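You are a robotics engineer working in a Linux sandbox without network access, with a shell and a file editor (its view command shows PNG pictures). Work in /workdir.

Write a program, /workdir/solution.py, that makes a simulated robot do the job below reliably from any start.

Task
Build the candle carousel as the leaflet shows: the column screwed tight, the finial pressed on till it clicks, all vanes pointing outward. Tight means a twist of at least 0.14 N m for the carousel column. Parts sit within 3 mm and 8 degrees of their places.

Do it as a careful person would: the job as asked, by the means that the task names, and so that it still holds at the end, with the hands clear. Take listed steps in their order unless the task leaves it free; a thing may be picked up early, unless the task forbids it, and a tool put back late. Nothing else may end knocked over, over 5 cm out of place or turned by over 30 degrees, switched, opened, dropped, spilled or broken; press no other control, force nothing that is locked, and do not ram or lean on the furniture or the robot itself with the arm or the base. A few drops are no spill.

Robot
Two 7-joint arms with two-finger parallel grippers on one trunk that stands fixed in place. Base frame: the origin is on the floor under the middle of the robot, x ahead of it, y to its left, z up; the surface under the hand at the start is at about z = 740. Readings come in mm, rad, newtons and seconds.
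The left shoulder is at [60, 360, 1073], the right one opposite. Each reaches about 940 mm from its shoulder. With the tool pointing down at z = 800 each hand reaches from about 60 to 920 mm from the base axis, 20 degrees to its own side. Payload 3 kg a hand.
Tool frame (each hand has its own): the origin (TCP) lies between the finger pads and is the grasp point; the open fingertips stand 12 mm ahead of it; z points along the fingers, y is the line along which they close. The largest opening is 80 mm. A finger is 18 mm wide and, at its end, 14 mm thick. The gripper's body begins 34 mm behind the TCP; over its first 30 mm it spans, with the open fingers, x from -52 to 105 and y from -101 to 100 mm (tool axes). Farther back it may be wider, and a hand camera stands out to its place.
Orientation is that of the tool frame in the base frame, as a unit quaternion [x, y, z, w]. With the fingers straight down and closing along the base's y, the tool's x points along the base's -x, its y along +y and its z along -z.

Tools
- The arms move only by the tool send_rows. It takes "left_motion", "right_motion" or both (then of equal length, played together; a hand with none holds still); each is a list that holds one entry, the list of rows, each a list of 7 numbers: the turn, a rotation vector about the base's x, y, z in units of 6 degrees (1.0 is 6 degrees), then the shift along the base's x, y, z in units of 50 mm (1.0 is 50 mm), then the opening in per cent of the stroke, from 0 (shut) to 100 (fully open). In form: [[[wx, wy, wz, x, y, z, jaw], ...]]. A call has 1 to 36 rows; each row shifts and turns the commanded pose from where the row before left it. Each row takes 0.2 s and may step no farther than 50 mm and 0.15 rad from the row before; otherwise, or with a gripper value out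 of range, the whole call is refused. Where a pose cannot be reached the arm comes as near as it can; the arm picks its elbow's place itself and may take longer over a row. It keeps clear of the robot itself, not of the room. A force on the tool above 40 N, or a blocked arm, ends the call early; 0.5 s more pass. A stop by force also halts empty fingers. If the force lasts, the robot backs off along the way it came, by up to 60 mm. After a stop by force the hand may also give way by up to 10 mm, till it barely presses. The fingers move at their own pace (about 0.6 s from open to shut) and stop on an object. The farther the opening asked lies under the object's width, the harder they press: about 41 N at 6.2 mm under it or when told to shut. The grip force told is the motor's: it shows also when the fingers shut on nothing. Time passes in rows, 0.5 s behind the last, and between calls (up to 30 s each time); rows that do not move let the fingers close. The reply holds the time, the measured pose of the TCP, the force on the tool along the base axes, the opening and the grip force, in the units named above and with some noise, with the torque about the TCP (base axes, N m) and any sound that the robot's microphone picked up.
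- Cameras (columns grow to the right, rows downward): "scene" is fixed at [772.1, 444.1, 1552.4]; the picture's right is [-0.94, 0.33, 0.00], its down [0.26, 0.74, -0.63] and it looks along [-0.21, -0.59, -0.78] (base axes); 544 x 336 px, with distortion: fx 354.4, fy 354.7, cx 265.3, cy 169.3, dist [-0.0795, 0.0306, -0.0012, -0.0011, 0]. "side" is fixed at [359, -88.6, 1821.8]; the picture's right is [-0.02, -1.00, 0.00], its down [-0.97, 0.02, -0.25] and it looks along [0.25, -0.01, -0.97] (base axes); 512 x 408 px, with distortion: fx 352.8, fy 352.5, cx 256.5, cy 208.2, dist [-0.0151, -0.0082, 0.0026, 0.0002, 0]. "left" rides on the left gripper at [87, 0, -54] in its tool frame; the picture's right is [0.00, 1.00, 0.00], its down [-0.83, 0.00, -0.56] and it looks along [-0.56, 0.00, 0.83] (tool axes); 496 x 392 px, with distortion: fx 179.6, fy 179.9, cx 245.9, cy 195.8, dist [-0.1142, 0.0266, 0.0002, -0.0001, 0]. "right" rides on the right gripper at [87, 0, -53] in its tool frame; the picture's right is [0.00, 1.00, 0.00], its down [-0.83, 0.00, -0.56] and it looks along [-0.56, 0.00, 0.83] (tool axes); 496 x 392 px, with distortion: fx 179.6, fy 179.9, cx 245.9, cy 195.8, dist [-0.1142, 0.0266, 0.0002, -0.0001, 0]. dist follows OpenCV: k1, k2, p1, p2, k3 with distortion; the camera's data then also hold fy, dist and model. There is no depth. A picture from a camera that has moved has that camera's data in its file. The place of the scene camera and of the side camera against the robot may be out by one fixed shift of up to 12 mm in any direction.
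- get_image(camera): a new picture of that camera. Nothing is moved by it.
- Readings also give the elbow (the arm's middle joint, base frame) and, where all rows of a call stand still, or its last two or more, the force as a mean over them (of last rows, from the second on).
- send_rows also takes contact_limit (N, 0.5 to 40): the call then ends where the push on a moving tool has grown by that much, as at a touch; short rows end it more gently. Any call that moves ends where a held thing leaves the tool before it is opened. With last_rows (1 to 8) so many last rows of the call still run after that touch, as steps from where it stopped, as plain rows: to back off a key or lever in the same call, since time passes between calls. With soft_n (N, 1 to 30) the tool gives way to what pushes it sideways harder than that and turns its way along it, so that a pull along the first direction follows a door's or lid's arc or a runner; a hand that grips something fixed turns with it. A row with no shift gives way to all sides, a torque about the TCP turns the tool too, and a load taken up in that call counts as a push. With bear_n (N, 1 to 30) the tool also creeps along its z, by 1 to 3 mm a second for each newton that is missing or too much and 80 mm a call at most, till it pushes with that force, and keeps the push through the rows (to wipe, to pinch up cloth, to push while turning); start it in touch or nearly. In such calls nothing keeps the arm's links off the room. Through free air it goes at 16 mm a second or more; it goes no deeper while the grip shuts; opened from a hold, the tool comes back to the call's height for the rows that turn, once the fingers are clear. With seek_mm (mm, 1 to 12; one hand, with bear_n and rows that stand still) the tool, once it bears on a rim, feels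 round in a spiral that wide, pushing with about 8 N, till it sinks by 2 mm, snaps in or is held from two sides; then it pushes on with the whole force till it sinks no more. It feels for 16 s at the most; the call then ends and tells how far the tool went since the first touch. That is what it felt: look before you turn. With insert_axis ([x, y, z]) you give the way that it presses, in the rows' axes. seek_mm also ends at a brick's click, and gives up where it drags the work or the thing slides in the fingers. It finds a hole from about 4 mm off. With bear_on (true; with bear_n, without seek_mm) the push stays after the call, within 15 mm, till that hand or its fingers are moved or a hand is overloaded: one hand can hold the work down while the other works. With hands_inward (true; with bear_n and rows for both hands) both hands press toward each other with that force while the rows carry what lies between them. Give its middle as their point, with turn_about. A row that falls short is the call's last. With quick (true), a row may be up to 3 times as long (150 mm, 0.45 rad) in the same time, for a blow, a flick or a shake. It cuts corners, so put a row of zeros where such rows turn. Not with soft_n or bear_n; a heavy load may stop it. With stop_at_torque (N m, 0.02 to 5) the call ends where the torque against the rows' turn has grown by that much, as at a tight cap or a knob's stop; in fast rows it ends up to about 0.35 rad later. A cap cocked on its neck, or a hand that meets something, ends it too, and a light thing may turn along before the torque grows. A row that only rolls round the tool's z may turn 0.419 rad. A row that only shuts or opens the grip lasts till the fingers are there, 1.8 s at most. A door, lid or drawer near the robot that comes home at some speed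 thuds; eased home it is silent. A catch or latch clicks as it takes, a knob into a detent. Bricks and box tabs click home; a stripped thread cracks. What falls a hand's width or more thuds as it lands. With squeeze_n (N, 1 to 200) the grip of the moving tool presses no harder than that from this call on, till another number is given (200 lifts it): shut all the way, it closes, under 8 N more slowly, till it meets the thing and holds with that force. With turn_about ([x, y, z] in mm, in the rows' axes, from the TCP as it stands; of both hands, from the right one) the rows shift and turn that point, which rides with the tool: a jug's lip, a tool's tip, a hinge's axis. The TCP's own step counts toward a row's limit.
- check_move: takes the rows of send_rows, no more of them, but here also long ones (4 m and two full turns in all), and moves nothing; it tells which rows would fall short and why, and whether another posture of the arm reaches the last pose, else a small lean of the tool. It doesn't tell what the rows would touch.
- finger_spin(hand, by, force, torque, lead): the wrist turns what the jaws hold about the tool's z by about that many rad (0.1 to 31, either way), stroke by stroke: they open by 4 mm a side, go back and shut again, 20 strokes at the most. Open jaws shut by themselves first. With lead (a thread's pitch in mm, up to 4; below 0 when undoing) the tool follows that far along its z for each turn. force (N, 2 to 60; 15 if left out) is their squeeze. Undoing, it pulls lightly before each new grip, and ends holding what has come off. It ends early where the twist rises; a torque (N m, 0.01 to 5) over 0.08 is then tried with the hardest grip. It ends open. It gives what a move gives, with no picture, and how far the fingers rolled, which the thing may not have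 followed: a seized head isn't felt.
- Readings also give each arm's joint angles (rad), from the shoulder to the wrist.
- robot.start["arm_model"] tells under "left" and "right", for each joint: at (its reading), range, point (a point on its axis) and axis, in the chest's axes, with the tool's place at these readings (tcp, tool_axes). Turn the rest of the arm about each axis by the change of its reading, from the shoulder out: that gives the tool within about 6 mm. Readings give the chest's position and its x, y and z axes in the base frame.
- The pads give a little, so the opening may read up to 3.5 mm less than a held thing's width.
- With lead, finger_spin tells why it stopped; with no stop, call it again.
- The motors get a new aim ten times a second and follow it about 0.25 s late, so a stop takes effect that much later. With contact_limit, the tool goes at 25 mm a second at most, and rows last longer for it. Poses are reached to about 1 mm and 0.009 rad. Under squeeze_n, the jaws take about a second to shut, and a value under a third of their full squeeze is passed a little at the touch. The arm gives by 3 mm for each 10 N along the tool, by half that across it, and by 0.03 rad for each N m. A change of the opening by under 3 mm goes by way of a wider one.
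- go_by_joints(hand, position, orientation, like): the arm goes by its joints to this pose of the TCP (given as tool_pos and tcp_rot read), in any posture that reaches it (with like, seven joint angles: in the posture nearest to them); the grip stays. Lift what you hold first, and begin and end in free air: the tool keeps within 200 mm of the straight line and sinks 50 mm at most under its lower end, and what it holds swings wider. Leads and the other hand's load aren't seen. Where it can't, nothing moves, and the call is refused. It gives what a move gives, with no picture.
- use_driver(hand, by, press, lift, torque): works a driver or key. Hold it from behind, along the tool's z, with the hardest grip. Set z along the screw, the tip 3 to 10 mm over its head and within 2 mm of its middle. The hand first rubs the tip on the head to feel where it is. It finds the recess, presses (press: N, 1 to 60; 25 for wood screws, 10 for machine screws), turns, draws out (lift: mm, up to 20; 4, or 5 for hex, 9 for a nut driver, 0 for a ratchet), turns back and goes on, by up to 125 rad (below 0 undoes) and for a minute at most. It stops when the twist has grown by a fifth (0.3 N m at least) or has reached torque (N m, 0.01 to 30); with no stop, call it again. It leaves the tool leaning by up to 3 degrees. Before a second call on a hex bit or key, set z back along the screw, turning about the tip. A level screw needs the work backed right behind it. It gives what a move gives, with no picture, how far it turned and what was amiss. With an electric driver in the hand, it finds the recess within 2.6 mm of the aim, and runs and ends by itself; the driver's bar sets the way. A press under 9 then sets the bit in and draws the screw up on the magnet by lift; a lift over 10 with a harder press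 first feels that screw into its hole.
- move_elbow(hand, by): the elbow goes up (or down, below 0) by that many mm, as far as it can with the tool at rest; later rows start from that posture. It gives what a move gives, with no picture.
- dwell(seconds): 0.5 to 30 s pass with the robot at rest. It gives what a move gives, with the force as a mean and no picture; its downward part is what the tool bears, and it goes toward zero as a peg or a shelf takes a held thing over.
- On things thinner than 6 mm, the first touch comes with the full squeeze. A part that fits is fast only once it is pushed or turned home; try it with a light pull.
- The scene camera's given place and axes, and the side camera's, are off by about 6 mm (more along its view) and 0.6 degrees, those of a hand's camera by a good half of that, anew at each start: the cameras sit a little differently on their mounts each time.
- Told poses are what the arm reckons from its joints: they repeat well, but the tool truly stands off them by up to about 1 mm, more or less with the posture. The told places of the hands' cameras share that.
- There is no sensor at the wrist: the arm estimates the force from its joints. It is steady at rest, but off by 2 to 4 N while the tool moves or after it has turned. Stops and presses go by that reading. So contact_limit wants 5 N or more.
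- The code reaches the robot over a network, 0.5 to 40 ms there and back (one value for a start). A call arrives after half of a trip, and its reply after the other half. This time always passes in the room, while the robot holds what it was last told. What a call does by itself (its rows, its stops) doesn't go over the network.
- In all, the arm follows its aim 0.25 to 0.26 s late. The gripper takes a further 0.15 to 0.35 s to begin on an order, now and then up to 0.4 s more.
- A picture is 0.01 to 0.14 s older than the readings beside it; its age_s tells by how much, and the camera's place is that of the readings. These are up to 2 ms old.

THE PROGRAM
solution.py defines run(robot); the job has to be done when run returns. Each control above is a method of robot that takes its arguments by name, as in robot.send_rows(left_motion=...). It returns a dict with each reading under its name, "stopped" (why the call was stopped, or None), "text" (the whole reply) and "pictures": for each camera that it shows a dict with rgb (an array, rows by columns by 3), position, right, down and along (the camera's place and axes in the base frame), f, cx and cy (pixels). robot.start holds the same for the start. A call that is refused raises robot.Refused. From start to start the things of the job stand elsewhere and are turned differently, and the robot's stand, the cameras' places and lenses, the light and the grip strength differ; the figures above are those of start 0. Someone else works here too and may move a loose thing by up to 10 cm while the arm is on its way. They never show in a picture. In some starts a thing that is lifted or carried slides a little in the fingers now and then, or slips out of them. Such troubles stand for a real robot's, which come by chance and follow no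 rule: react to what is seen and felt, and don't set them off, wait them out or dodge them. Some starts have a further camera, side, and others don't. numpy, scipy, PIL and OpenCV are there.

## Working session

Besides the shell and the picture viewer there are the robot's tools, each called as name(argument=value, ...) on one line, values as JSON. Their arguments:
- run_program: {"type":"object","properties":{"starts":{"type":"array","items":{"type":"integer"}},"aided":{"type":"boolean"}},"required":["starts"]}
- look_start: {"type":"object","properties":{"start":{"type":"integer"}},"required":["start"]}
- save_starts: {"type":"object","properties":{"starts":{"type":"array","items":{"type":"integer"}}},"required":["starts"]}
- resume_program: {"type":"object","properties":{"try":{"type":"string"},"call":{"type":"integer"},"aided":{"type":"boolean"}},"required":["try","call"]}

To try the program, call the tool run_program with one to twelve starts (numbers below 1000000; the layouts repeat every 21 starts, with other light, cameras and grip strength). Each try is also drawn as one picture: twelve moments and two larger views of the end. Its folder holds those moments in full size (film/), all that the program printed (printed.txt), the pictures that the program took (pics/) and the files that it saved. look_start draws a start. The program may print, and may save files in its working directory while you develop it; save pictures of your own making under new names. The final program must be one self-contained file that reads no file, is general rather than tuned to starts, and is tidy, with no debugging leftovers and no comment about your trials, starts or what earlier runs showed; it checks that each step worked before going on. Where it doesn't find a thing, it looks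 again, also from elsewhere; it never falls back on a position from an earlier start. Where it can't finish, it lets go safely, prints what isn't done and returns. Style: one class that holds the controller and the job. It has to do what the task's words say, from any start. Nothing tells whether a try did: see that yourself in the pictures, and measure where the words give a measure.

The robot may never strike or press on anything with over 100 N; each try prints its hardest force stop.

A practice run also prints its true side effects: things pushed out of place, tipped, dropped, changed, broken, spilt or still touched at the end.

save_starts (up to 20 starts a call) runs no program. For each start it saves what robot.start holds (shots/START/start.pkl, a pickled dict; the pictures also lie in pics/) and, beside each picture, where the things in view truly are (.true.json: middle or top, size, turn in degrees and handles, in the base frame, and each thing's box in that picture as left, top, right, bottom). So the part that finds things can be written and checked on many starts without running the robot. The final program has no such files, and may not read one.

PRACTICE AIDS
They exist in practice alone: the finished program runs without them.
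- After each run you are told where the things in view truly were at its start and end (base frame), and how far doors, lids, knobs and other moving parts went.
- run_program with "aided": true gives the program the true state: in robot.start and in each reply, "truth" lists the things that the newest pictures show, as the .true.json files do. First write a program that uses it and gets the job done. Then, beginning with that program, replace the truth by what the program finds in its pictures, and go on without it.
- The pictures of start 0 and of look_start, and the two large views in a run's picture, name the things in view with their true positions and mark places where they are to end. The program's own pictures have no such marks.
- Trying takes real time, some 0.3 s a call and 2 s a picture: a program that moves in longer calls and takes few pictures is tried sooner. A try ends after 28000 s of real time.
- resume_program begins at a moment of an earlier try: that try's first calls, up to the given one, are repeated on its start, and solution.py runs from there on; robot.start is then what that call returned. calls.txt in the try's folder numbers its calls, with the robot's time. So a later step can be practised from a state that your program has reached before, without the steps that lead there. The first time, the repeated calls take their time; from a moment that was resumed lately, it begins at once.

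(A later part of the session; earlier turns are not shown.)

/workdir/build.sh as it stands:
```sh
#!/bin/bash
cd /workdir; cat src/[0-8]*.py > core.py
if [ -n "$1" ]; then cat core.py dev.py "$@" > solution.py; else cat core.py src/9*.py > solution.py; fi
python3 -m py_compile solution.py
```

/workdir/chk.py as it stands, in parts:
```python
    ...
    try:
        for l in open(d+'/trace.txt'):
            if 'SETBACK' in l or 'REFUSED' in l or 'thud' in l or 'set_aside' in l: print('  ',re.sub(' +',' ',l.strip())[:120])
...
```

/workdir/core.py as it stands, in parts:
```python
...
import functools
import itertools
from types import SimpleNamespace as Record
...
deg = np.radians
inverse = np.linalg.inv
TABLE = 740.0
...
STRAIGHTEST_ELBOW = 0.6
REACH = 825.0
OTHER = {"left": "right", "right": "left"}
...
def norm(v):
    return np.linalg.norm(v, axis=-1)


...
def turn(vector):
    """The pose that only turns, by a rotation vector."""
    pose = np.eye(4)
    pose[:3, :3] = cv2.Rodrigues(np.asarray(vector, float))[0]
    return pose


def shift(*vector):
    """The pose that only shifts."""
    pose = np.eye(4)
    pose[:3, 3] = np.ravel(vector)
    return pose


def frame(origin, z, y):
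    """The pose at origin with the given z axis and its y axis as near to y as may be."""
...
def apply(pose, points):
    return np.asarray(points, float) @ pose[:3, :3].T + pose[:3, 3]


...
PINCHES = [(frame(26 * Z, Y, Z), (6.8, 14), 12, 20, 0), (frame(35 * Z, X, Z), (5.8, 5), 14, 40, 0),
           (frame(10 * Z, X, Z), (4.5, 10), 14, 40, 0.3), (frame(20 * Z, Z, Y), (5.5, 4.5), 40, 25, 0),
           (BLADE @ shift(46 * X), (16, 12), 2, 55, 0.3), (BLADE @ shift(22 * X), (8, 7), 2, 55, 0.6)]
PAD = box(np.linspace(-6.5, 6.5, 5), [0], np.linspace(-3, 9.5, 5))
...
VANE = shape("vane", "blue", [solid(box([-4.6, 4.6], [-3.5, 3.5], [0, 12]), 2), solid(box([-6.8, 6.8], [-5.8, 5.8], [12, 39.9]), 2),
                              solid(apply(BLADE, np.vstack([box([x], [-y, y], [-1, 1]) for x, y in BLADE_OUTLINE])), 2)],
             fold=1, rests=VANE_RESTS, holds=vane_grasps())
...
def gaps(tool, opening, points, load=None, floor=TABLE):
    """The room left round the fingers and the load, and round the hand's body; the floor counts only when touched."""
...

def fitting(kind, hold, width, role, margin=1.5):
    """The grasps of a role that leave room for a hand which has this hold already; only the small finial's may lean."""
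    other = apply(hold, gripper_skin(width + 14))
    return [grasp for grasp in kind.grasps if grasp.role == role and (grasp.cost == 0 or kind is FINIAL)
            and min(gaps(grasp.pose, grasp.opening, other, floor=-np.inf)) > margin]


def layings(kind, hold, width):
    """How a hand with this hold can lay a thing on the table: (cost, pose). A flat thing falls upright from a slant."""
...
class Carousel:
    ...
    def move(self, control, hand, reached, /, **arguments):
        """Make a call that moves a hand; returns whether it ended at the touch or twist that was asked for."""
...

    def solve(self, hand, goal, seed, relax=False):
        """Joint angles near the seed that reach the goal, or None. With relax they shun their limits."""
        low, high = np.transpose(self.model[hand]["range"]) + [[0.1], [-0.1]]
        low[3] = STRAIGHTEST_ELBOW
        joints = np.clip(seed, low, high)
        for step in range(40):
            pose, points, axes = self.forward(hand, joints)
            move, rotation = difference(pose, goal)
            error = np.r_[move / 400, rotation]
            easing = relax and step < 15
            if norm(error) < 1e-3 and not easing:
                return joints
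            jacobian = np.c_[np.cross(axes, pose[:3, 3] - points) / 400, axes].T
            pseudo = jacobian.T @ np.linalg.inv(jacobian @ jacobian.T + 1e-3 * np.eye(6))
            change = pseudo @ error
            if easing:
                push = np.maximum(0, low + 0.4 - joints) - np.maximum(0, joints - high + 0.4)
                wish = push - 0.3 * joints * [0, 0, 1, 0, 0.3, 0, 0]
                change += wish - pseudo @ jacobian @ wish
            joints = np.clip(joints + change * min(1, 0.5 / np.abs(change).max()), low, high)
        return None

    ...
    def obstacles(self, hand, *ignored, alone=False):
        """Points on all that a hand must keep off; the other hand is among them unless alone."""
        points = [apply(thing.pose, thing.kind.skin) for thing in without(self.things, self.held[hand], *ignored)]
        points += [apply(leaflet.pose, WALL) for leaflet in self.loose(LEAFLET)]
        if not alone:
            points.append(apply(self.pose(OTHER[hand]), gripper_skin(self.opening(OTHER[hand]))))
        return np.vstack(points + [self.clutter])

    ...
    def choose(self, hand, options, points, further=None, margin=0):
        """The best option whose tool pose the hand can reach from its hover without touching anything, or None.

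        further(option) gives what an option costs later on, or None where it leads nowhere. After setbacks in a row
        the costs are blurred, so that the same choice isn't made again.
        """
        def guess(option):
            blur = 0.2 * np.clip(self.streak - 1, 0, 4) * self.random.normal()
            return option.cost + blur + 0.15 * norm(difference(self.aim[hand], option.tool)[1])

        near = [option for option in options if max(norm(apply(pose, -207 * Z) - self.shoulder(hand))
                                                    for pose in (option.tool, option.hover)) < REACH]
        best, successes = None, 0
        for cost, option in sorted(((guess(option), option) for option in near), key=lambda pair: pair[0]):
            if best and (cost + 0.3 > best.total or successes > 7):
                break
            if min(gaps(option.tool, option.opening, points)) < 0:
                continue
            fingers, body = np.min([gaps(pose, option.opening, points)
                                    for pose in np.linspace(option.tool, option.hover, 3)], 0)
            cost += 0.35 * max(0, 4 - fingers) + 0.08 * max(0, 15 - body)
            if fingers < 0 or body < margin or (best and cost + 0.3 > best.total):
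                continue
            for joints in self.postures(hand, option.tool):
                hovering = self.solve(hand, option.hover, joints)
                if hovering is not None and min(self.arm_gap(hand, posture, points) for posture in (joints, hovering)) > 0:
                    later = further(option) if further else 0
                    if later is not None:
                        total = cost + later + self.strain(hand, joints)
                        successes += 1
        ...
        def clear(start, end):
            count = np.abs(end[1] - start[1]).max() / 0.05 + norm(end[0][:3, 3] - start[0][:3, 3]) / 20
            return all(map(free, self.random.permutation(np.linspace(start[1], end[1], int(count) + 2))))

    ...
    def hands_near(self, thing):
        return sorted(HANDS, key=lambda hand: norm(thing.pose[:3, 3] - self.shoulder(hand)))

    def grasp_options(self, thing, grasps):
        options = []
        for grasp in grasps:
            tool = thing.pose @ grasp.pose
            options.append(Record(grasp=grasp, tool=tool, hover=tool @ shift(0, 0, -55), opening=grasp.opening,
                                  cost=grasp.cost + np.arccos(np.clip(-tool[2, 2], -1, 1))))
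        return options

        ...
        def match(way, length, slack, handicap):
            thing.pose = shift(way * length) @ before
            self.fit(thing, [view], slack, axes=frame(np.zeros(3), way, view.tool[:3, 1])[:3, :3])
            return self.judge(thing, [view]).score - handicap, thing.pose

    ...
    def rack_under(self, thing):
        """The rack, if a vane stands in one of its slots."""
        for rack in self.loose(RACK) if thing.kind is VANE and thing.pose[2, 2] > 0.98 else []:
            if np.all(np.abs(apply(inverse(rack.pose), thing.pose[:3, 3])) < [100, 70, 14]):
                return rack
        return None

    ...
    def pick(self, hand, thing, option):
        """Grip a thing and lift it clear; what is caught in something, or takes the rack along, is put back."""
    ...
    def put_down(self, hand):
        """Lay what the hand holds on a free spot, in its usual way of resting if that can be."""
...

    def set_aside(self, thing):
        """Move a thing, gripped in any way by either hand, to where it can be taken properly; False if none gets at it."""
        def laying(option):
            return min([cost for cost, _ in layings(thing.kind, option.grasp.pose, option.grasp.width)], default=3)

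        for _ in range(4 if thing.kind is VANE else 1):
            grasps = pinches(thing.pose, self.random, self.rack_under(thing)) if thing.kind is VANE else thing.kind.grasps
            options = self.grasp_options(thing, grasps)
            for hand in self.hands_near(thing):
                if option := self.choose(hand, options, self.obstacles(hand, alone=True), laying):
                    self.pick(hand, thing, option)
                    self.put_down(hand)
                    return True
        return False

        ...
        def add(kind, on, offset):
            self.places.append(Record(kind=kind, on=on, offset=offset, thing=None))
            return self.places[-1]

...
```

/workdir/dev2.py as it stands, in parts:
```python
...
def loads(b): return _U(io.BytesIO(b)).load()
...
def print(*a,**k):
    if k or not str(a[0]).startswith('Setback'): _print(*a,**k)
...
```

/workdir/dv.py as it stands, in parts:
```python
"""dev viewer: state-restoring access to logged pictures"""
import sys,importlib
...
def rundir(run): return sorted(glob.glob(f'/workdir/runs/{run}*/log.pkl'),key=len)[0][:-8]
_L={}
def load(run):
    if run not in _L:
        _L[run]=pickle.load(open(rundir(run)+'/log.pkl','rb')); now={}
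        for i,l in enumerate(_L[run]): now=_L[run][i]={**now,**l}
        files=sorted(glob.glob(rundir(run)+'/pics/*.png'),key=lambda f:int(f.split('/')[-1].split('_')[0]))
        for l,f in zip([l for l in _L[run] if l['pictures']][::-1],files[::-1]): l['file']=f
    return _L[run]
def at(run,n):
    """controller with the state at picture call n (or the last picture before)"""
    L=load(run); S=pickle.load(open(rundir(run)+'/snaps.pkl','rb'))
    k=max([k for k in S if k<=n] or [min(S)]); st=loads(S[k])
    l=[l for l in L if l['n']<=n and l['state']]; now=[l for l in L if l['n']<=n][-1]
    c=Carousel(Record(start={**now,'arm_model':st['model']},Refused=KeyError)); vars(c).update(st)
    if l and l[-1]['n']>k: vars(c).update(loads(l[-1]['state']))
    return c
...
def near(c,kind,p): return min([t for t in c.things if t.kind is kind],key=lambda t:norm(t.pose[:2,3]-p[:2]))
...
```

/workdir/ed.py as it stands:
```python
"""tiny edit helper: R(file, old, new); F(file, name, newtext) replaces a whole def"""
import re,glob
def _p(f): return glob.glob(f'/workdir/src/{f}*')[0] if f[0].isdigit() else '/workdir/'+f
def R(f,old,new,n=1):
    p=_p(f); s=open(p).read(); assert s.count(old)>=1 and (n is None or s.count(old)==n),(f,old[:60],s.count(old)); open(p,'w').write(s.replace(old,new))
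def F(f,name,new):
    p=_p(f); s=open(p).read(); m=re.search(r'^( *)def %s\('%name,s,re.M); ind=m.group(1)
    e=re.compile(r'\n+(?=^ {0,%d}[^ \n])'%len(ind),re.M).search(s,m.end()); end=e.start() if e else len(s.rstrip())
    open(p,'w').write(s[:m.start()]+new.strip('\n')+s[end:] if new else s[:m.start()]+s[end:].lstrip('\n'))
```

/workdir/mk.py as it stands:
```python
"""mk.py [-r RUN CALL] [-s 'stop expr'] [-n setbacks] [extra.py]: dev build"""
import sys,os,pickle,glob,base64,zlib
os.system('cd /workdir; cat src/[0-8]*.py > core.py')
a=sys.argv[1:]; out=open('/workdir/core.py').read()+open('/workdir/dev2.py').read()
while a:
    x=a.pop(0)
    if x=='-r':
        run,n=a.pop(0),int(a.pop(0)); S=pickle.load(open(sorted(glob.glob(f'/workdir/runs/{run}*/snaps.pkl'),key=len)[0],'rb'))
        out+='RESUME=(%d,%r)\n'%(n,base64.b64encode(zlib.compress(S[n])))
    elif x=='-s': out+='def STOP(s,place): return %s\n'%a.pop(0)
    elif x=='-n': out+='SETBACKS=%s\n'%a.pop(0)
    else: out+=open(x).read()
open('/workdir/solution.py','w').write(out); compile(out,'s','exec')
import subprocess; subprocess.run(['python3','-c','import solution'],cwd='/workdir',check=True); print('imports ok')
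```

```bash
cd /workdir && cp -r src bak/src_ctx10a && grep -n "def layings" -A22 src/06_shapes* && cat > e.py <<'E'
from ed import *
F('06','pinches','''def pinch(pose, genes, square):
    """A makeshift grasp of a vane at a pose, made from nine numbers between -1 and 1, or None where it wouldn't hold.

    The vane may turn as the fingers shut, unless they are to be square to its post, as a vane in a slot needs them.
    """
    face, half, thickness, limit, cost = PINCHES[int((genes[0] + 1) / 2.001 * (2 if square else len(PINCHES)))]
    face, miss = pose @ face, np.r_[genes[1:3], 0] / max(1, norm(genes[1:3])) * (0 if square else limit)
    closing = (face @ turn(deg(miss)))[:3, 2] * np.copysign(1, genes[3])
    lean, depth, play = genes[4:7] * [50, 3.5, 2.25] + [0, 6.5, 4.75]
    tool = frame(apply(face, [*genes[7:] * half, 0]), closing[2] * closing - Z, closing)
    tool, skin = tool @ turn(Y * deg(lean)) @ shift(0, 0, depth - 12), apply(pose, VANE.skin)
    for _ in range(2):
        local = apply(inverse(tool), skin)
        between = np.r_[local[(np.abs(local[:, 0]) < 11) & (local[:, 2] < 14), 1], 0]
        width = np.ptp(between)
        tool = tool @ shift(0, (between.min() + between.max()) / 2, 0)
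        lowest = tool[2, 3] + 12 * tool[2, 2] - np.abs(tool[2, :2]) @ [9, width / 2 + play + 14]
        tool = shift(0, 0, max(0, TABLE + 3 - lowest)) @ tool
    pads, line = apply(inverse(face) @ tool, PAD), (inverse(face) @ tool)[:3, 1]
    overlap = np.sum(np.all(np.abs(pads - pads[:, 2:] * line / line[2])[:, :2] < half, 1))
    if overlap < 5 or width > 76 or tool[2, 2] > -0.5:
        return None
    return Record(role="pinch", width=width, opening=min(80, width + 2 * play), pose=inverse(pose) @ tool,
                  cost=cost + norm(miss) / 15 + 8 / overlap + (7 - play) / 4 + ((width - thickness) / 22) ** 2)
''')
R('02','REACH = 825.0','REACH = 717.0')
R('10','''    def solve(self, hand, goal''','''    def overreach(self, hand, tool):
        """By how much a tool pose is too far for the arm; the wrist's pivot circles the tool's axis."""
        shoulder = apply(inverse(tool), self.shoulder(hand))
        return np.hypot(norm(shoulder[:2]) - 88, shoulder[2] + 207) - REACH

    def solve(self, hand, goal''')
R('30','''        near = [option for option in options if max(norm(apply(pose, -207 * Z) - self.shoulder(hand))
                                                    for pose in (option.tool, option.hover)) < REACH]
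''','''        near = [option for option in options if max(self.overreach(hand, option.tool), self.overreach(hand, option.hover)) < 0]
''')
R('30','''            fingers, body = np.min([gaps(pose, option.opening, points)
                                    for pose in np.linspace(option.tool, option.hover, 3)], 0)
            cost += 0.35 * max(0, 4 - fingers) + 0.08 * max(0, 15 - body)
''','''            fingers, body, narrowness = approach(option, points)
            cost += narrowness
''')
R('06','''def fitting(''','''def approach(option, points):
    """The room round the fingers and round the body on the way in from the hover, and a cost for too little."""
    fingers, body = np.min([gaps(pose, option.opening, points) for pose in np.linspace(option.tool, option.hover, 3)], 0)
    return fingers, body, 0.35 * max(0, 4 - fingers) + 0.08 * max(0, 15 - body)


def fitting(''')
F('50','set_aside','''    def breed_pinches(self, hand, thing, points):
        """Makeshift grasps of a vane that lies tight or far: chance ones at first, then ever closer kin of the best."""
        square, brood, genes = self.rack_under(thing), [], self.random.uniform(-1, 1, (4000, 9))
        points = points[norm(points - thing.pose[:3, 3]) < 350]
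        for scatter in (0.3, 0.25, 0.2, 0.15, 0.1, 0.05, 0):
            for numbers in genes:
                for option in self.grasp_options(thing, filter(None, [pinch(thing.pose, numbers, square)])):
                    fingers, body, narrowness = approach(option, points)
                    faults = [-2 * fingers, -body, self.overreach(hand, option.tool), self.overreach(hand, option.hover)]
                    brood.append((option.cost + narrowness + np.maximum(0, np.add(faults, 2)).sum() / 2, numbers, option))
            brood = sorted(brood, key=lambda entry: entry[0])[:150]
            parents = [numbers for _, numbers, _ in brood[:60]] or genes
            genes = np.clip(self.random.choice(parents, 500) + self.random.normal(0, scatter, (500, 9)), -1, 1)
        return [option for _, _, option in brood]

    def set_aside(self, thing):
        """Move a thing, gripped in any way by either hand, to where it can be taken properly; False if none gets at it."""
        def laying(option):
            return min([cost for cost, _ in layings(thing.kind, option.grasp.pose, option.grasp.width)], default=3)

        for hand in self.hands_near(thing):
            points = self.obstacles(hand, alone=True)
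            options = (self.breed_pinches(hand, thing, points) if thing.kind is VANE
                       else self.grasp_options(thing, thing.kind.grasps))
            if option := self.choose(hand, options, points, laying):
                self.pick(hand, thing, option)
                self.put_down(hand)
                return True
        return False
''')
E
python3 e.py && ./build.sh >/dev/null; python3 mk.py; cat > a.py <<'E'
from dv import *
import dv,sys,re,time
for run in sys.argv[1:]:
    T=open(rundir(run)+'/trace.txt').read().split('\n'); seen=set()
    for a,b in zip(T,T[1:]):
        m=re.match(r' *(\d+) +\d+ +set_aside vane\[ *(-?\d+) +(-?\d+)',a)
        if not m: continue
        n,x,y=map(int,m.groups())
        if (x//8,y//8) in seen or (run=='029_start60' and 820<n<980): continue
        seen.add((x//8,y//8))
        S=pickle.load(open(rundir(run)+'/snaps.pkl','rb'))
        P=[l['n'] for l in load(run) if l['pictures'] and l['n']>n]
        c=at(run,P[0] if 'take' in b and n not in S else n); t=near(c,VANE,np.array([x,y])); c.streak=0
        def laying(option): return min([cost for cost, _ in layings(VANE, option.grasp.pose, option.grasp.width)], default=3)
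        hand=c.hands_near(t)[0]; pts=c.obstacles(hand,alone=True); t0=time.time()
        o=c.choose(hand,c.breed_pinches(hand,t,pts),pts,laying)
        print(run[-2:],n,x,y,'|',b[b.find('(array')+7:] if 'take' in b else 'none','|',o and '%s w%.0f o%.0f %.1f own %.1f lay %.0f room %s z %s'%(o.grasp.pose[:3,3].round(),o.grasp.width,o.opening,o.total,o.grasp.cost,laying(o),np.array(approach(o,pts)[:2]).round(),o.tool[:3,2].round(1)),'%.0fs'%(time.time()-t0),flush=True)
    dv._L.clear()
E
(python3 a.py 029_start{60,52,53,54,55,56,57,58,59,67,69,71} > o1.txt 2>&1 &) ; python3 a.py 028_start4{0,1,2,3,4,5,6,7,8,9} 028_start50 028_start51 023_start25 > o2.txt 2>&1; sleep 30; cat o1.txt o2.txt
```

```text
233:def layings(kind, hold, width):
234-    """How a hand with this hold can lay a thing on the table: (cost, pose). A flat thing falls upright from a slant."""
235-    ways = [(0, rest) for rest in kind.rests[:2]]
236-    if kind.fold != 1 and np.ptp(kind.corners[:, 2]) < np.ptp(kind.corners[:, 0]):
237-        ways.append((2, turn(unit(np.cross(Z, hold[:3, 2])) * deg(52))))
238-    ways = [(cost, grounded(kind, attitude)) for cost, attitude in ways]
239-    return [(cost, pose) for cost, pose in ways if min(gaps(pose @ hold, width + 12, np.zeros((0, 3)), floor=0)) >= 0]
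240-
241-
242-def grounded(kind, attitude):
243-    """A thing in this attitude with its middle above the origin and its lowest point just off the ground."""
244-    middle = apply(attitude, kind.middle)
245-    return shift(-middle[0], -middle[1], 2 - apply(attitude, kind.corners)[:, 2].min()) @ attitude
246-
247-
248-def stands_in_hand(hold):
249-    """Whether a vane is held by its post's top so that the hand will clear the finial and the other vanes."""
250-    lean = np.arctan2(-hold[0, 2], -hold[2, 2])
251-    return deg(-5) < lean < deg(24) and hold[1, 1] > 0.99 and 36.5 < hold[2, 3] < 45 and abs(hold[0, 3]) < 5
252-
253-
254-def apart(kind, one, other):
255-    """How far two poses of a thing differ, a turn that doesn't show left aside."""
imports ok
Still running in the background as job /tmp/bash_jobs.1000/d50e178f59e1 (pid 11926).
```

```bash
cd /workdir
cat o1.txt o2.txt
```

```text
60 20 774 -323 | [  6., -11.,  37.]), 26, 35)3.9 | [ 47. -14.  16.] w22 o31 8.0 own 5.3 lay 0 room [3. 0.] z [ 0.4  0.1 -0.9] 21s
60 36 882 -510 | [ 24., -15.,   9.]), 48, 58)12.8 | [ 46. -15.  16.] w20 o29 7.5 own 5.0 lay 0 room [3. 1.] z [ 0.4  0.1 -0.9] 21s
60 59 888 -501 | none | [ 47. -14.  16.] w22 o31 8.0 own 5.3 lay 0 room [3. 0.] z [ 0.4  0.1 -0.9] 20s
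60 729 754 -601 | [ 45., -14.,  17.]), 6, 19)2.9 | [ 54. -10.  18.] w5 o19 2.4 own 1.3 lay 0 room [ 6. 27.] z [ 0.2  0.6 -0.8] 18s
60 1018 837 -539 | [37., 10., 28.]), 10, 18)3.6 | [44.  8. 28.] w12 o24 3.5 own 2.6 lay 0 room [ 4. 12.] z [ 0.2 -0.  -1. ] 19s
52 16 713 -218 | [ -0., -10.,   5.]), 14, 24)2.8 | [-1. -8. 20.] w40 o54 1.6 own 1.0 lay 0 room [7. 9.] z [-0.  0. -1.] 13s
52 32 592 -389 | [ -1., -10.,   9.]), 16, 26)3.2 | [-1. -9. 20.] w41 o53 3.8 own 1.3 lay 0 room [ 6. 13.] z [ 0. -0. -1.] 13s
53 20 752 -242 | [ 1., -9.,  2.]), 14, 26)3.0 | [ 3. -9. 20.] w41 o55 4.0 own 1.3 lay 0 room [ 7. 19.] z [-0.  0. -1.] 21s
53 36 747 -328 | [-0., -5., 42.]), 14, 24)5.0 | [ 3. -9. 20.] w40 o54 2.1 own 1.1 lay 0 room [ 7. 15.] z [ 0.1  0.2 -1. ] 23s
54 16 814 -135 | [48., -7., 21.]), 12, 26)4.1 | [-0.  0. 34.] w12 o26 3.6 own 0.3 lay 3 room [ 7. 16.] z [-0. -0. -1.] 68s
54 739 919 -495 | [ 45., -11.,  19.]), 22, 31)8.0 | [ 55. -13.  17.] w7 o15 5.4 own 2.7 lay 0 room [4. 2.] z [ 0.3 -0.1 -0.9] 13s
55 16 604 -270 | [  0., -12.,  38.]), 14, 22)4.1 | [-0. -0. 32.] w12 o26 3.6 own 0.3 lay 3 room [ 7. 23.] z [ 0. -0. -1.] 65s
55 32 761 -302 | [ 31., -11.,  31.]), 75, 80)12.5 | [-0. -0. 32.] w12 o26 3.7 own 0.3 lay 3 room [ 7. 23.] z [ 0. -0. -1.] 61s
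55 87 671 -342 | [-0.,  0., 31.]), 12, 25)3.8 | [-0.  0. 36.] w12 o26 3.3 own 0.3 lay 3 room [ 7. 27.] z [ 0. -0. -1.] 54s
55 105 818 -474 | [ -1., -10.,   5.]), 15, 28)2.8 | [  0. -10.   4.] w15 o28 2.0 own 1.7 lay 0 room [ 5. 13.] z [ 0.1  0.  -1. ] 13s
56 17 683 -237 | [ 3., -9., 20.]), 40, 53)1.9 | [ 3. -9. 20.] w40 o54 2.0 own 1.1 lay 0 room [ 7. 16.] z [-0.  -0.1 -1. ] 17s
56 33 757 -217 | [ -0., -10.,   7.]), 15, 22)3.6 | [ 2. -9. 20.] w40 o54 2.0 own 1.1 lay 0 room [ 7. 21.] z [-0.  0. -1.] 17s
57 679 599 -528 | [ -2., -10.,  20.]), 40, 54)2.5 | [  1. -10.  20.] w42 o56 2.3 own 1.9 lay 0 room [ 5. 15.] z [ 0.   0.2 -1. ] 9s
57 769 753 -525 | [ 2., -9., 20.]), 40, 49)3.1 | [55. -6. 20.] w5 o19 5.0 own 1.1 lay 3 room [ 6. 16.] z [-0.  -0.4 -0.9] 19s
58 16 669 -264 | [  2., -12.,  36.]), 17, 28)5.1 | [ -1. -10.  20.] w40 o54 1.6 own 1.2 lay 0 room [ 7. 18.] z [-0.1  0.  -1. ] 14s
58 33 449 -128 | [  1., -10.,  20.]), 41, 52)2.2 | [-1. -6. 20.] w40 o53 1.4 own 0.9 lay 0 room [ 7. 15.] z [ 0.  0. -1.] 23s
58 49 854 -430 | [44., -9., 21.]), 11, 23)3.9 | [ -1. -11.  20.] w40 o54 1.9 own 1.3 lay 0 room [ 7. 23.] z [ 0.1 -0.  -1. ] 13s
59 20 713 -267 | [ -1., -12.,  39.]), 16, 22)5.4 | [  1. -10.  20.] w40 o54 1.8 own 1.2 lay 0 room [ 4. 14.] z [-0.1  0.3 -1. ] 30s
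59 47 712 -34 | [  0., -10.,   8.]), 18, 31)3.2 | [ -0. -10.  20.] w40 o52 2.5 own 1.3 lay 0 room [ 6. 18.] z [-0.  -0.1 -1. ] 13s
40 16 829 -155 | [31., -9., 10.]), 75, 80)4.2 | [  0. -10.   5.] w15 o28 3.6 own 2.0 lay 0 room [5. 5.] z [ 0.2  0.  -1. ] 19s
40 32 748 -330 | [ 1.,  0., 32.]), 12, 25)4.0 | [  0. -10.   6.] w15 o26 3.9 own 2.1 lay 0 room [4. 5.] z [ 0.2  0.  -1. ] 20s
40 711 893 -493 | [ 54., -11.,  19.]), 7, 17)3.0 | [ 61. -10.  18.] w6 o19 2.7 own 1.8 lay 0 room [ 6. 21.] z [ 0.4 -0.1 -0.9] 13s
40 807 529 191 | [ 2., -9., 20.]), 40, 52)2.1 | [ 2. -9. 20.] w41 o53 2.2 own 1.3 lay 0 room [ 6. 22.] z [-0. -0. -1.] 6s
41 16 788 -312 | [ -0., -10.,  20.]), 40, 54)2.2 | [ 0. -0. 34.] w12 o26 3.6 own 0.3 lay 3 room [ 7. 25.] z [-0. -0. -1.] 81s
42 17 687 0 | [ 2., -9., 20.]), 40, 53)1.7 | [-0.  0. 28.] w12 o26 3.6 own 0.4 lay 3 room [ 7. 19.] z [-0.  0. -1.] 33s
42 36 715 -209 | [27., -6., 40.]), 69, 80)2.6 | [ 5. -9. 20.] w40 o51 2.7 own 1.6 lay 0 room [6. 7.] z [ 0.1  0.1 -1. ] 20s
42 52 644 -345 | [ 1., -0., 30.]), 12, 26)3.9 | [59. -8. 19.] w3 o17 4.6 own 1.0 lay 3 room [ 6. 16.] z [-0.3 -0.2 -0.9] 36s
43 16 773 -193 | [  8., -11.,  37.]), 31, 45)2.8 | [-1. -9. 20.] w40 o54 1.9 own 1.1 lay 0 room [ 7. 21.] z [-0.  0. -1.] 15s
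43 32 770 -258 | [43.,  5., 26.]), 15, 29)3.6 | [-1. -9. 20.] w40 o54 1.9 own 1.1 lay 0 room [ 7. 19.] z [-0.1  0.  -1. ] 16s
43 48 610 -431 | [31., -9., 12.]), 75, 80)2.7 | [-1. -9. 20.] w40 o54 1.9 own 1.1 lay 0 room [ 7. 19.] z [-0.1  0.  -1. ] 17s
44 16 482 -265 | [ -3., -10.,  20.]), 40, 50)2.5 | [ 51. -12.  17.] w4 o18 3.8 own 1.5 lay 0 room [ 6. 29.] z [ 0.2  0.4 -0.9] 24s
45 24 646 -326 | [-1., -0., 32.]), 12, 25)3.8 | [ 0. -0. 36.] w12 o26 3.7 own 0.3 lay 3 room [ 7. 14.] z [ 0.  0. -1.] 65s
45 40 601 38 | [-0., -9., 20.]), 41, 54)1.5 | [-0.  0. 31.] w12 o26 4.6 own 0.4 lay 3 room [ 7. 22.] z [-0. -0. -1.] 23s
46 16 827 -336 | [ 25., -12.,   9.]), 66, 79)3.7 | [-0.  0. 36.] w12 o26 3.7 own 0.3 lay 3 room [ 7. 24.] z [ 0.  0. -1.] 51s
46 31 851 -338 | [39., -9., 20.]), 10, 23)5.0 | [-0.  0. 36.] w12 o26 3.6 own 0.3 lay 3 room [ 7. 24.] z [ 0.  0. -1.] 50s
46 923 928 -471 | [ 27., -11.,  20.]), 19, 30)9.5 | [ 32. -13.  16.] w11 o25 8.0 own 3.2 lay 0 room [5. 0.] z [ 0.6  0.2 -0.7] 14s
47 20 777 -334 | [  0., -10.,  38.]), 16, 27)3.0 | [ 47. -10.  19.] w9 o22 4.0 own 2.1 lay 0 room [5. 2.] z [ 0.3 -0.1 -1. ] 18s
47 36 645 -503 | [  1., -10.,  19.]), 41, 54)4.8 | [  2. -10.  20.] w41 o54 1.9 own 1.2 lay 0 room [ 7. 10.] z [-0.1 -0.  -1. ] 19s
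47 784 874 -586 | [ 46., -15.,  16.]), 9, 21)4.0 | [ 45. -10.  19.] w9 o21 4.1 own 2.3 lay 0 room [5. 3.] z [ 0.3 -0.1 -1. ] 16s
48 21 766 -69 | [ 11., -12.,  38.]), 35, 48)2.8 | [ 46. -14.  21.] w11 o25 2.2 own 1.4 lay 0 room [ 5. 15.] z [-0.3 -0.4 -0.9] 23s
48 958 780 -435 | [-0., -4., 43.]), 14, 27)4.7 | [-0. -5. 42.] w14 o27 4.6 own 1.2 lay 3 room [ 5. 33.] z [ 0.   0.2 -1. ] 25s
```

```bash
cd /workdir && kill -- -$(cat /tmp/bash_jobs.1000/d50e178f59e1/pid) 2>/dev/null; pkill -f a.py; cat > e.py <<'E'
from ed import *
F('50','breed_pinches','''    def lifting_options(self, thing, grasps):
        """Grasps as options for setting a thing aside: dearer where it can't be laid down well from them."""
        options = self.grasp_options(thing, grasps)
        for option in options:
            option.cost += min([cost for cost, _ in layings(thing.kind, option.grasp.pose, option.grasp.width)], default=3)
        return options

    def breed_pinches(self, hand, thing, points):
        """Options for a vane that lies tight or far: chance pinches and, till a good one turns up, kin of the best."""
        square, brood, genes = self.rack_under(thing), [], self.random.uniform(-1, 1, (5000, 9))
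        points = points[norm(points - thing.pose[:3, 3]) < 300]
        for scatter in (0.3, 0.25, 0.2, 0.15, 0.1, 0.05, 0):
            for numbers in genes:
                for option in self.lifting_options(thing, filter(None, [pinch(thing.pose, numbers, square)])):
                    if len(brood) < 150 or option.cost < brood[149][0]:
                        fingers, body, narrowness = approach(option, points)
                        faults = [-2 * fingers, -body, self.overreach(hand, option.tool), self.overreach(hand, option.hover)]
                        fitness = option.cost + narrowness + np.maximum(0, np.add(faults, 2)).sum() / 2
                        bisect.insort(brood, (fitness, numbers, option), key=lambda entry: entry[0])
            if not brood or brood[0][0] < 3.5:
                break
            genes = self.random.choice([numbers for _, numbers, _ in brood[:60]], 500)
            genes = np.clip(genes + self.random.normal(0, scatter, genes.shape), -1, 1)
        return [option for _, _, option in brood[:150]]
''')
F('50','set_aside','''    def set_aside(self, thing):
        """Move a thing, gripped in any way by either hand, to where it can be taken properly; False if none gets at it."""
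        for hand in self.hands_near(thing):
            points = self.obstacles(hand, alone=True)
            options = (self.breed_pinches(hand, thing, points) if thing.kind is VANE
                       else self.lifting_options(thing, thing.kind.grasps))
            if option := self.choose(hand, options, points):
                self.pick(hand, thing, option)
                self.put_down(hand)
                return True
        return False
''')
R('00','import itertools','import bisect\nimport itertools')
E
python3 e.py; python3 --version; cat src/00_head*; ./build.sh >/dev/null; python3 mk.py; cat > a.py <<'E'
from dv import *
import dv,sys,re,time
for run in sys.argv[1:]:
    T=open(rundir(run)+'/trace.txt').read().split('\n'); seen=set(); L=load(run)
    for a,b in zip(T,T[1:]):
        m=re.match(r' *(\d+) +\d+ +set_aside vane\[ *(-?\d+) +(-?\d+)',a)
        if not m: continue
        n,x,y=map(int,m.groups())
        if (x//8,y//8) in seen or (run=='029_start60' and 820<n<980): continue
        seen.add((x//8,y//8))
        P=[l for l in L if l['pictures'] and l['n']>n][0]
        c=at(run,P['n'] if 'take' in b else n)
        if 'take' in b: vars(c).update(loads(P['state']))
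        t=near(c,VANE,np.array([x,y])); c.streak=0
        hand=c.hands_near(t)[0]; pts=c.obstacles(hand,alone=True); t0=time.time()
        o=c.choose(hand,c.breed_pinches(hand,t,pts),pts)
        print(run[-2:],n,x,y,'|',b[b.find('(array')+7:] if 'take' in b else 'none','|',o and '%s w%.0f o%.0f %.1f own %.1f room %s'%(o.grasp.pose[:3,3].round(),o.grasp.width,o.opening,o.total,o.grasp.cost,np.array(approach(o,pts)[:2]).round()),'%.0fs'%(time.time()-t0),flush=True)
    dv._L.clear()
E
(timeout 500 python3 a.py 029_start{60,54,55,58,59,67,69,71} > o1.txt 2>&1 &) ; timeout 500 python3 a.py 028_start4{0,2,6,7,8,9} 028_start50 028_start51 023_start25 > o2.txt 2>&1; sleep 20; cat o1.txt o2.txt
```

```text
Python 3.13.15
"""Build the candle carousel: holders, tealights, column, hub, finial, six vanes.

Lengths are in mm and angles in rad. A pose is a 4 x 4 matrix in the base frame.
"""
import functools
import bisect
import itertools
from types import SimpleNamespace as Record

import cv2
import numpy as np
from scipy.optimize import least_squares
from scipy.sparse.csgraph import dijkstra
from scipy.spatial import ConvexHull, KDTree
from scipy.spatial.transform import Rotation

X, Y, Z = np.eye(3)
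HANDS = ("left", "right")
deg = np.radians
inverse = np.linalg.inv

imports ok
60 20 774 -323 | [  6., -11.,  37.]), 26, 35)3.9 | [ 0. -9. 39.] w16 o22 3.3 own 2.7 room [ 3. 18.] 9s
60 36 882 -510 | [ 24., -15.,   9.]), 48, 58)12.8 | [ 56. -14.  16.] w14 o23 6.5 own 4.1 room [4. 0.] 21s
60 59 888 -501 | none | [ 51. -13.  17.] w15 o29 6.0 own 3.3 room [4. 1.] 25s
60 729 754 -601 | [ 45., -14.,  17.]), 6, 19)2.9 | [ 47. -13.  16.] w9 o16 4.0 own 3.0 room [ 3. 28.] 8s
60 1018 837 -539 | [37., 10., 28.]), 10, 18)3.6 | [39.  9. 28.] w12 o25 3.4 own 2.5 room [4. 8.] 7s
54 16 814 -135 | [48., -7., 21.]), 12, 26)4.1 | [ 42. -13.  17.] w9 o22 3.8 own 2.5 room [5. 2.] 43s
54 739 919 -495 | [ 45., -11.,  19.]), 22, 31)8.0 | [ 52. -15.  15.] w5 o19 4.8 own 2.3 room [6. 0.] 16s
55 16 604 -270 | [  0., -12.,  38.]), 14, 22)4.1 | [ -1. -12.  39.] w16 o28 4.3 own 2.5 room [ 2. 15.] 11s
55 32 761 -302 | [ 31., -11.,  31.]), 75, 80)12.5 | [22. -6. 37.] w63 o75 9.3 own 7.6 room [2. 1.] 28s
55 87 671 -342 | [-0.,  0., 31.]), 12, 25)3.8 | [-2.  0. 32.] w12 o25 3.5 own 0.5 room [ 7. 23.] 14s
55 105 818 -474 | [ -1., -10.,   5.]), 15, 28)2.8 | [ 49. -15.  15.] w5 o19 2.9 own 1.8 room [ 6. 24.] 5s
58 16 669 -264 | [  2., -12.,  36.]), 17, 28)5.1 | [ -1. -12.  39.] w16 o28 3.8 own 2.5 room [ 4. 15.] 8s
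58 33 449 -128 | [  1., -10.,  20.]), 41, 52)2.2 | [  6. -10.  20.] w41 o52 2.6 own 1.9 room [ 6. 23.] 4s
58 49 854 -430 | [44., -9., 21.]), 11, 23)3.9 | [ 50. -10.  20.] w10 o23 3.7 own 2.1 room [6. 0.] 11s
59 20 713 -267 | [ -1., -12.,  39.]), 16, 22)5.4 | [  4. -10.  21.] w42 o55 4.4 own 2.5 room [6. 4.] 16s
59 47 712 -34 | [  0., -10.,   8.]), 18, 31)3.2 | [  0. -10.   8.] w17 o30 3.7 own 2.5 room [ 5. 12.] 8s
67 21 827 -336 | [ -0., -12.,  36.]), 17, 30)4.1 | [ -0. -11.  37.] w16 o29 3.4 own 2.0 room [3. 2.] 28s
67 872 927 -471 | [ 17., -13.,  26.]), 32, 43)11.3 | [ 29. -13.  17.] w13 o27 8.1 own 3.6 room [5. 1.] 21s
69 21 766 -69 | [ 0., -9.,  6.]), 15, 29)2.4 | [  3. -12.  39.] w23 o29 3.8 own 2.8 room [ 3. 16.] 8s
69 38 719 -246 | [ 35., -13.,  20.]), 10, 23)3.2 | [ 41. -12.  19.] w9 o21 2.9 own 2.3 room [ 5. 14.] 7s
69 814 779 -431 | [-0., -4., 42.]), 14, 28)4.7 | [-0. -7. 40.] w14 o28 4.3 own 1.0 room [ 3. 31.] 24s
71 20 653 -167 | [ 3., -9., 20.]), 40, 52)2.0 | [ 4. -9. 20.] w40 o49 2.1 own 1.8 room [ 4. 15.] 6s
71 819 925 -498 | [ 33., -10.,  19.]), 15, 28)7.1 | [ 42. -12.  17.] w11 o24 5.1 own 2.8 room [ 5. 16.] 16s
71 913 813 -476 | [-1., -6., 42.]), 15, 29)5.1 | [  0. -10.  37.] w18 o25 3.5 own 2.7 room [ 2. 32.] 17s
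40 16 829 -155 | [31., -9., 10.]), 75, 80)4.2 | [ 58. -15.  16.] w6 o19 4.7 own 2.6 room [3. 2.] 33s
40 32 748 -330 | [ 1.,  0., 32.]), 12, 25)4.0 | [-0.  0. 34.] w12 o25 3.9 own 0.4 room [ 7. 24.] 19s
40 711 893 -493 | [ 54., -11.,  19.]), 7, 17)3.0 | [ 49. -15.  15.] w5 o19 2.8 own 1.8 room [ 6. 13.] 5s
40 807 529 191 | [ 2., -9., 20.]), 40, 52)2.1 | [  6. -10.  20.] w41 o52 2.9 own 1.9 room [ 6. 23.] 2s
42 17 687 0 | [ 2., -9., 20.]), 40, 53)1.7 | [ -1. -11.  20.] w40 o51 2.2 own 2.1 room [ 5. 19.] 6s
42 36 715 -209 | [27., -6., 40.]), 69, 80)2.6 | [ -0. -10.  37.] w18 o31 3.6 own 2.5 room [5. 4.] 10s
42 52 644 -345 | [ 1., -0., 30.]), 12, 26)3.9 | [-0. -0. 34.] w12 o25 3.9 own 0.4 room [ 7. 24.] 17s
46 16 827 -336 | [ 25., -12.,   9.]), 66, 79)3.7 | [ -1. -12.  38.] w16 o27 3.7 own 2.2 room [3. 3.] 25s
46 31 851 -338 | [39., -9., 20.]), 10, 23)5.0 | [ 51. -10.  20.] w10 o24 3.8 own 2.2 room [6. 2.] 37s
46 923 928 -471 | [ 27., -11.,  20.]), 19, 30)9.5 | [ 32. -13.  17.] w13 o26 7.8 own 3.3 room [5. 1.] 19s
47 20 777 -334 | [  0., -10.,  38.]), 16, 27)3.0 | [ 0. -9. 39.] w16 o22 3.2 own 2.7 room [ 3. 18.] 8s
47 36 645 -503 | [  1., -10.,  19.]), 41, 54)4.8 | [63. -9. 22.] w9 o21 4.6 own 3.1 room [ 4. 29.] 13s
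47 784 874 -586 | [ 46., -15.,  16.]), 9, 21)4.0 | [ 59. -13.  19.] w8 o21 3.9 own 2.9 room [ 5. 12.] 9s
48 21 766 -69 | [ 11., -12.,  38.]), 35, 48)2.8 | [  3. -12.  39.] w23 o29 3.9 own 2.8 room [ 3. 15.] 7s
48 958 780 -435 | [-0., -4., 43.]), 14, 27)4.7 | [ 3. -9. 38.] w25 o38 3.5 own 2.2 room [ 3. 13.] 21s
49 20 738 -383 | [30., -8., 40.]), 75, 80)5.7 | [ -1. -11.  40.] w16 o28 4.4 own 2.2 room [ 1. 10.] 40s
49 40 726 -374 | [ 44., -13.,  19.]), 8, 21)3.5 | [ 41. -12.  19.] w9 o21 3.3 own 2.3 room [ 3. 12.] 10s
50 20 653 -166 | [ 2., -9., 20.]), 40, 51)1.9 | [  6. -10.  20.] w41 o52 2.1 own 1.9 room [ 6. 23.] 7s
50 902 924 -498 | [ -1., -11.,   3.]), 15, 26)5.7 | [ 38. -13.  16.] w10 o20 5.4 own 2.9 room [ 4. 15.] 14s
50 928 813 -476 | [30., -3., 40.]), 75, 80)4.7 | [-0. -3. 44.] w14 o28 4.2 own 1.0 room [ 4. 32.] 18s
50 948 919 -451 | [53., -8., 21.]), 13, 19)7.5 | [ 54. -13.  17.] w7 o19 4.8 own 2.3 room [5. 0.] 20s
50 1049 844 -495 | [22., -4., 41.]), 58, 68)5.2 | [  0. -11.  37.] w15 o27 2.4 own 1.8 room [ 3. 33.] 17s
50 1070 849 -498 | [ 31., -13.,  11.]), 75, 80)3.2 | [ -0. -12.  14.] w25 o37 4.7 own 4.4 room [ 4. 25.] 5s
50 1088 874 -487 | [ 10., -11.,  40.]), 35, 47)1.9 | [  3. -10.  34.] w26 o38 3.7 own 3.1 room [ 3. 21.] 5s
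51 17 605 -287 | [ 30., -11.,  37.]), 74, 80)2.4 | [ -1. -11.  36.] w18 o31 3.0 own 2.6 room [ 3. 22.] 8s
51 33 395 -242 | [ 2., -9., 20.]), 40, 52)3.0 | [  6. -10.  20.] w41 o52 3.7 own 1.9 room [ 6. 23.] 5s
51 787 832 -459 | [ 30., -11.,  34.]), 75, 80)2.0 | [ -1. -12.  39.] w16 o28 3.2 own 2.3 room [4. 6.] 6s
25 16 829 -337 | [  0., -10.,  38.]), 14, 24)3.5 | [ -1. -11.  39.] w15 o27 3.6 own 2.2 room [5. 0.] 25s
25 749 929 -473 | [ -4., -12.,   4.]), 20, 25)9.9 | [ 33. -12.  16.] w14 o28 8.9 own 3.4 room [5. 0.] 20s
25 796 934 -482 | [ -1., -11.,   0.]), 14, 24)8.8 | None 21s
```

```bash
cd /workdir && python3 - <<'E'
from ed import *
R('00','import functools\nimport bisect\n','import bisect\nimport functools\n')
E
./build.sh; wc solution.py; awk 'length>120{print length": "FILENAME":"FNR}' src/* | sort -n | tail -40 | tr '\n' ' '; python3 - <<'E'
import ast,re,collections
s=open('/workdir/solution.py').read(); t=ast.parse(s)
names=collections.Counter(re.findall(r'[A-Za-z_]\w*',s))
for n in ast.walk(t):
    if isinstance(n,(ast.FunctionDef,)):
        if names[n.name]<2: print('unused',n.name)
        st={x.id for x in ast.walk(n) if isinstance(x,ast.Name) and isinstance(x.ctx,ast.Store)}|{a.arg for a in n.args.args}
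        ld={x.id for x in ast.walk(n) if isinstance(x,ast.Name) and isinstance(x.ctx,ast.Load)}
        if st-ld-{'_','self'}: print(n.name,'unused locals',st-ld-{'_','self'})
for n in t.body:
    if isinstance(n,ast.Assign):
        for x in ast.walk(n.targets[0]):
            if isinstance(x,ast.Name) and names[x.id]<2: print('unused const',x.id)
    if isinstance(n,(ast.Import,ast.ImportFrom)):
        for a in n.names:
            if names[a.asname or a.name]<2: print('unused import',a.name)
print([n.name for n in t.body if isinstance(n,ast.ClassDef)])
E
grep -n "print(\|#" solution.py | cut -c1-150; cat src/90_run*
```

```text
  2026  12998 109865 solution.py
121: src/06_shapes.py:171 121: src/06_shapes.py:226 121: src/20_vision.py:208 121: src/60_job.py:251 122: src/06_shapes.py:144 122: src/06_shapes.py:26 122: src/06_shapes.py:260 122: src/20_vision.py:225 122: src/40_find.py:139 122: src/40_find.py:223 122: src/50_handle.py:146 122: src/60_job.py:111 122: src/60_job.py:240 123: src/30_plan.py:50 123: src/30_plan.py:66 123: src/50_handle.py:168 123: src/50_handle.py:190 123: src/60_job.py:102 123: src/60_job.py:137 124: src/06_shapes.py:56 124: src/10_motion.py:122 124: src/30_plan.py:89 125: src/10_motion.py:116 125: src/40_find.py:137 125: src/50_handle.py:180 125: src/50_handle.py:209 126: src/06_shapes.py:70 126: src/07_optics.py:49 126: src/10_motion.py:163 126: src/20_vision.py:284 126: src/30_plan.py:94 127: src/30_plan.py:37 129: src/60_job.py:53 130: src/06_shapes.py:42 132: src/06_shapes.py:157 132: src/06_shapes.py:170 133: src/60_job.py:108 137: src/06_shapes.py:165 unused run
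unused __init__
unused import functools
['Carousel']
32:# How far a fit may move a pose: along x, y, z and about them.
39:# Views of the table: hand, the camera's x and y, and the way that it looks.
44:# Heights above a part's seat: where it first can touch, below which it is in, and where the hand stops; and the push.
136:# ---------------------------------------------------------------------- shapes
277:# Where a vane can be pinched: a slab's frame, half sides and thickness, the degrees by which it may be askew, and a cost.
317:# What is printed on the sheet, as ellipses: the middle, the half axes and the darkness.
397:# ---------------------------------------------------------------------- optics
515:    # ---------------------------------------------------------------- readings
551:    # -------------------------------------------------------------- kinematics
611:    # ------------------------------------------------------------------ motion
659:    # ------------------------------------------------------------------ vision
1024:    # ---------------------------------------------------------------- planning
1174:    # --------------------------------------------------- knowing where things are
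1412:    # ---------------------------------------------------------------- handling
1643:    # --------------------------------------------------------------------- job
2004:        print("Not done: " + ", ".join(undone) + "." if undone else "The carousel is built.")
2011:            print(f"Setback: {setback}.")


def run(robot):
    Carousel(robot).build()
```

```bash
cd /workdir && python3 - <<'E'
from ed import *
R('00','import functools\n','')
E
awk 'length>120{print FILENAME":"FNR": "$0}' src/* | sed 's/^src\///; s/_[a-z]*\.py//'
```

```text
06:26:     """A convex solid: its planes, edges as (point, tangent, two normals), and points on its skin, densest on its rims."""
06:42:                   radius=norm(corners - middle).max(), skin=np.vstack([thin(np.vstack([edges[:, 0], *skin]), 1.4 * step), *rims]))
06:56:                    @ shift(10 * np.sin(deg(lean)), 0, -9 * abs(np.sin(deg(lean)))) @ turn(Y * deg(lean)) @ shift(0, 0, -12))
06:70:             for grasp in grasps("side", (shallow - min(8.5, width / 2 - 3), 0, height), -X, Y, width, spins=24, sides=(1, -1),
06:144: # Where a vane can be pinched: a slab's frame, half sides and thickness, the degrees by which it may be askew, and a cost.
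06:157:                  tinted=[1], holds=from_above(7, 38) + from_below(11.5, 38) + from_beside(9, 38), falls=[90, 180], contrast="light")
06:165:             fold=6, holds=from_above(20, 18) + grasps("rim", (26, 0, 7), -X, Z, 14, spins=24, sides=(1, -1), leans=(0, -20, 20), cost=2))
06:170: VANE = shape("vane", "blue", [solid(box([-4.6, 4.6], [-3.5, 3.5], [0, 12]), 2), solid(box([-6.8, 6.8], [-5.8, 5.8], [12, 39.9]), 2),
06:171:                               solid(apply(BLADE, np.vstack([box([x], [-y, y], [-1, 1]) for x, y in BLADE_OUTLINE])), 2)],
06:226:     fingers, body = np.min([gaps(pose, option.opening, points) for pose in np.linspace(option.tool, option.hover, 3)], 0)
06:260:     points = kind.core if kind.fold == 1 else np.array([kind.middle - Z * kind.size / 2, kind.middle + Z * kind.size / 2])
07:49:         total, count = (cv2.GaussianBlur(cv2.resize(layer, None, fx=0.125, fy=0.125, interpolation=cv2.INTER_AREA), (0, 0), 6)
10:116:         return 3 * cramp.sum() + 0.5 * abs(joints[2]) + 0.1 * abs(joints[4]) + 0.1 * np.abs(joints - self.joints(hand)).max()
10:122:         found = [self.solve(hand, goal, np.array([swing, 0.1, 0, 2.0, 0, 1.1, wrist]), relax=True) for wrist in (-2.4, 0.8)]
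10:163:         if sweep < 2.8 and all(norm(line - pose[:3, 3]).min() < 150 and pose[2, 3] > line[:, 2].min() - 35 for pose in poses):
20:208:             outside, _, hidden = np.moveaxis([sample(field, project(view, seeds), 1.0) for view, field in fields], -1, 0)
20:225:             known = any(norm(apply(other.pose, kind.middle) - middle) < 10 for other in self.things if other.kind is kind)
20:284:                 pose = shift((middle - apply(attitude, kind.middle)) * [1, 1, not on_table] + on_table * TABLE * Z) @ attitude
30:37:         near = [option for option in options if max(self.overreach(hand, option.tool), self.overreach(hand, option.hover)) < 0]
30:50:                 if hovering is not None and min(self.arm_gap(hand, posture, points) for posture in (joints, hovering)) > 0:
30:66:             if norm(aside) + height > 10 and stop[2, 3] < 1200 and (joints := self.solve(hand, stop, posture)) is not None:
30:89:         extra = [stop for end in stops for stop in self.detours(hand, *end, floor)] + [(home, self.postures(hand, home)[0])]
30:94:         costs = 1 + swings / 2 + norm(ways) / 300 + sweeps * np.maximum(0, floor - np.minimum.outer(*[places[:, 2]] * 2)) / 25
40:137:                              if norm(other.pose[:3, 3] - place) < 300 for part in other.kind.solids] + [around[:, 0] < 0], 0)
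40:139:                                   cost=farther / 100 + abs(elevation - 1) + 12 * max(0, alike - 0.7) + 3 * hidden.mean()))
40:223:         """Look for a loose part whose pose is in doubt, and for the rack that it stood in; one not found is forgotten."""
50:146:         for (cost, pose), (crowding, spot), yaw in itertools.product(ways, self.free_spots(), deg(np.arange(0, 360, 30))):
50:168:             option.cost += min([cost for cost, _ in layings(thing.kind, option.grasp.pose, option.grasp.width)], default=3)
50:180:                         faults = [-2 * fingers, -body, self.overreach(hand, option.tool), self.overreach(hand, option.hover)]
50:190:         """Move a thing, gripped in any way by either hand, to where it can be taken properly; False if none gets at it."""
50:209:             for (crowding, spot), height, yaw, roll in itertools.product(spots, (100, 135, 180), (0, -25, 25), (0, -30, 30)):
60:53:                     costs[grasp.family] = len(roles) / 2 if fitting(thing.kind, grasp.pose, grasp.width, roles[0], 3.5) else None
60:102:         """Whether a part is in its place, and no higher than that, as nearly as pictures tell; the hub may have turned."""
60:108:         return norm(off[:2, 3]) < 6 and -6 < off[2, 3] < high and off[2, 2] > level and (thing.kind is not VANE or off[0, 0] > level)
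60:111:         """The empty place that a loose part has fallen into, or None. A holder may only seem to be in its shallow one."""
60:137:         """Bring the held part over its place and lower it in; after a miss, feel beside, and now and then measure anew."""
60:240:         grasps = [grasp for grasp in thing.kind.grasps if grasp.role == "top" and (grasp.cost == 0 or thing.kind is VANE)]
60:251:         """With the vane just put in, turn the hub to the leaflet's angle and on by a slot, as far as the arm reaches."""
```

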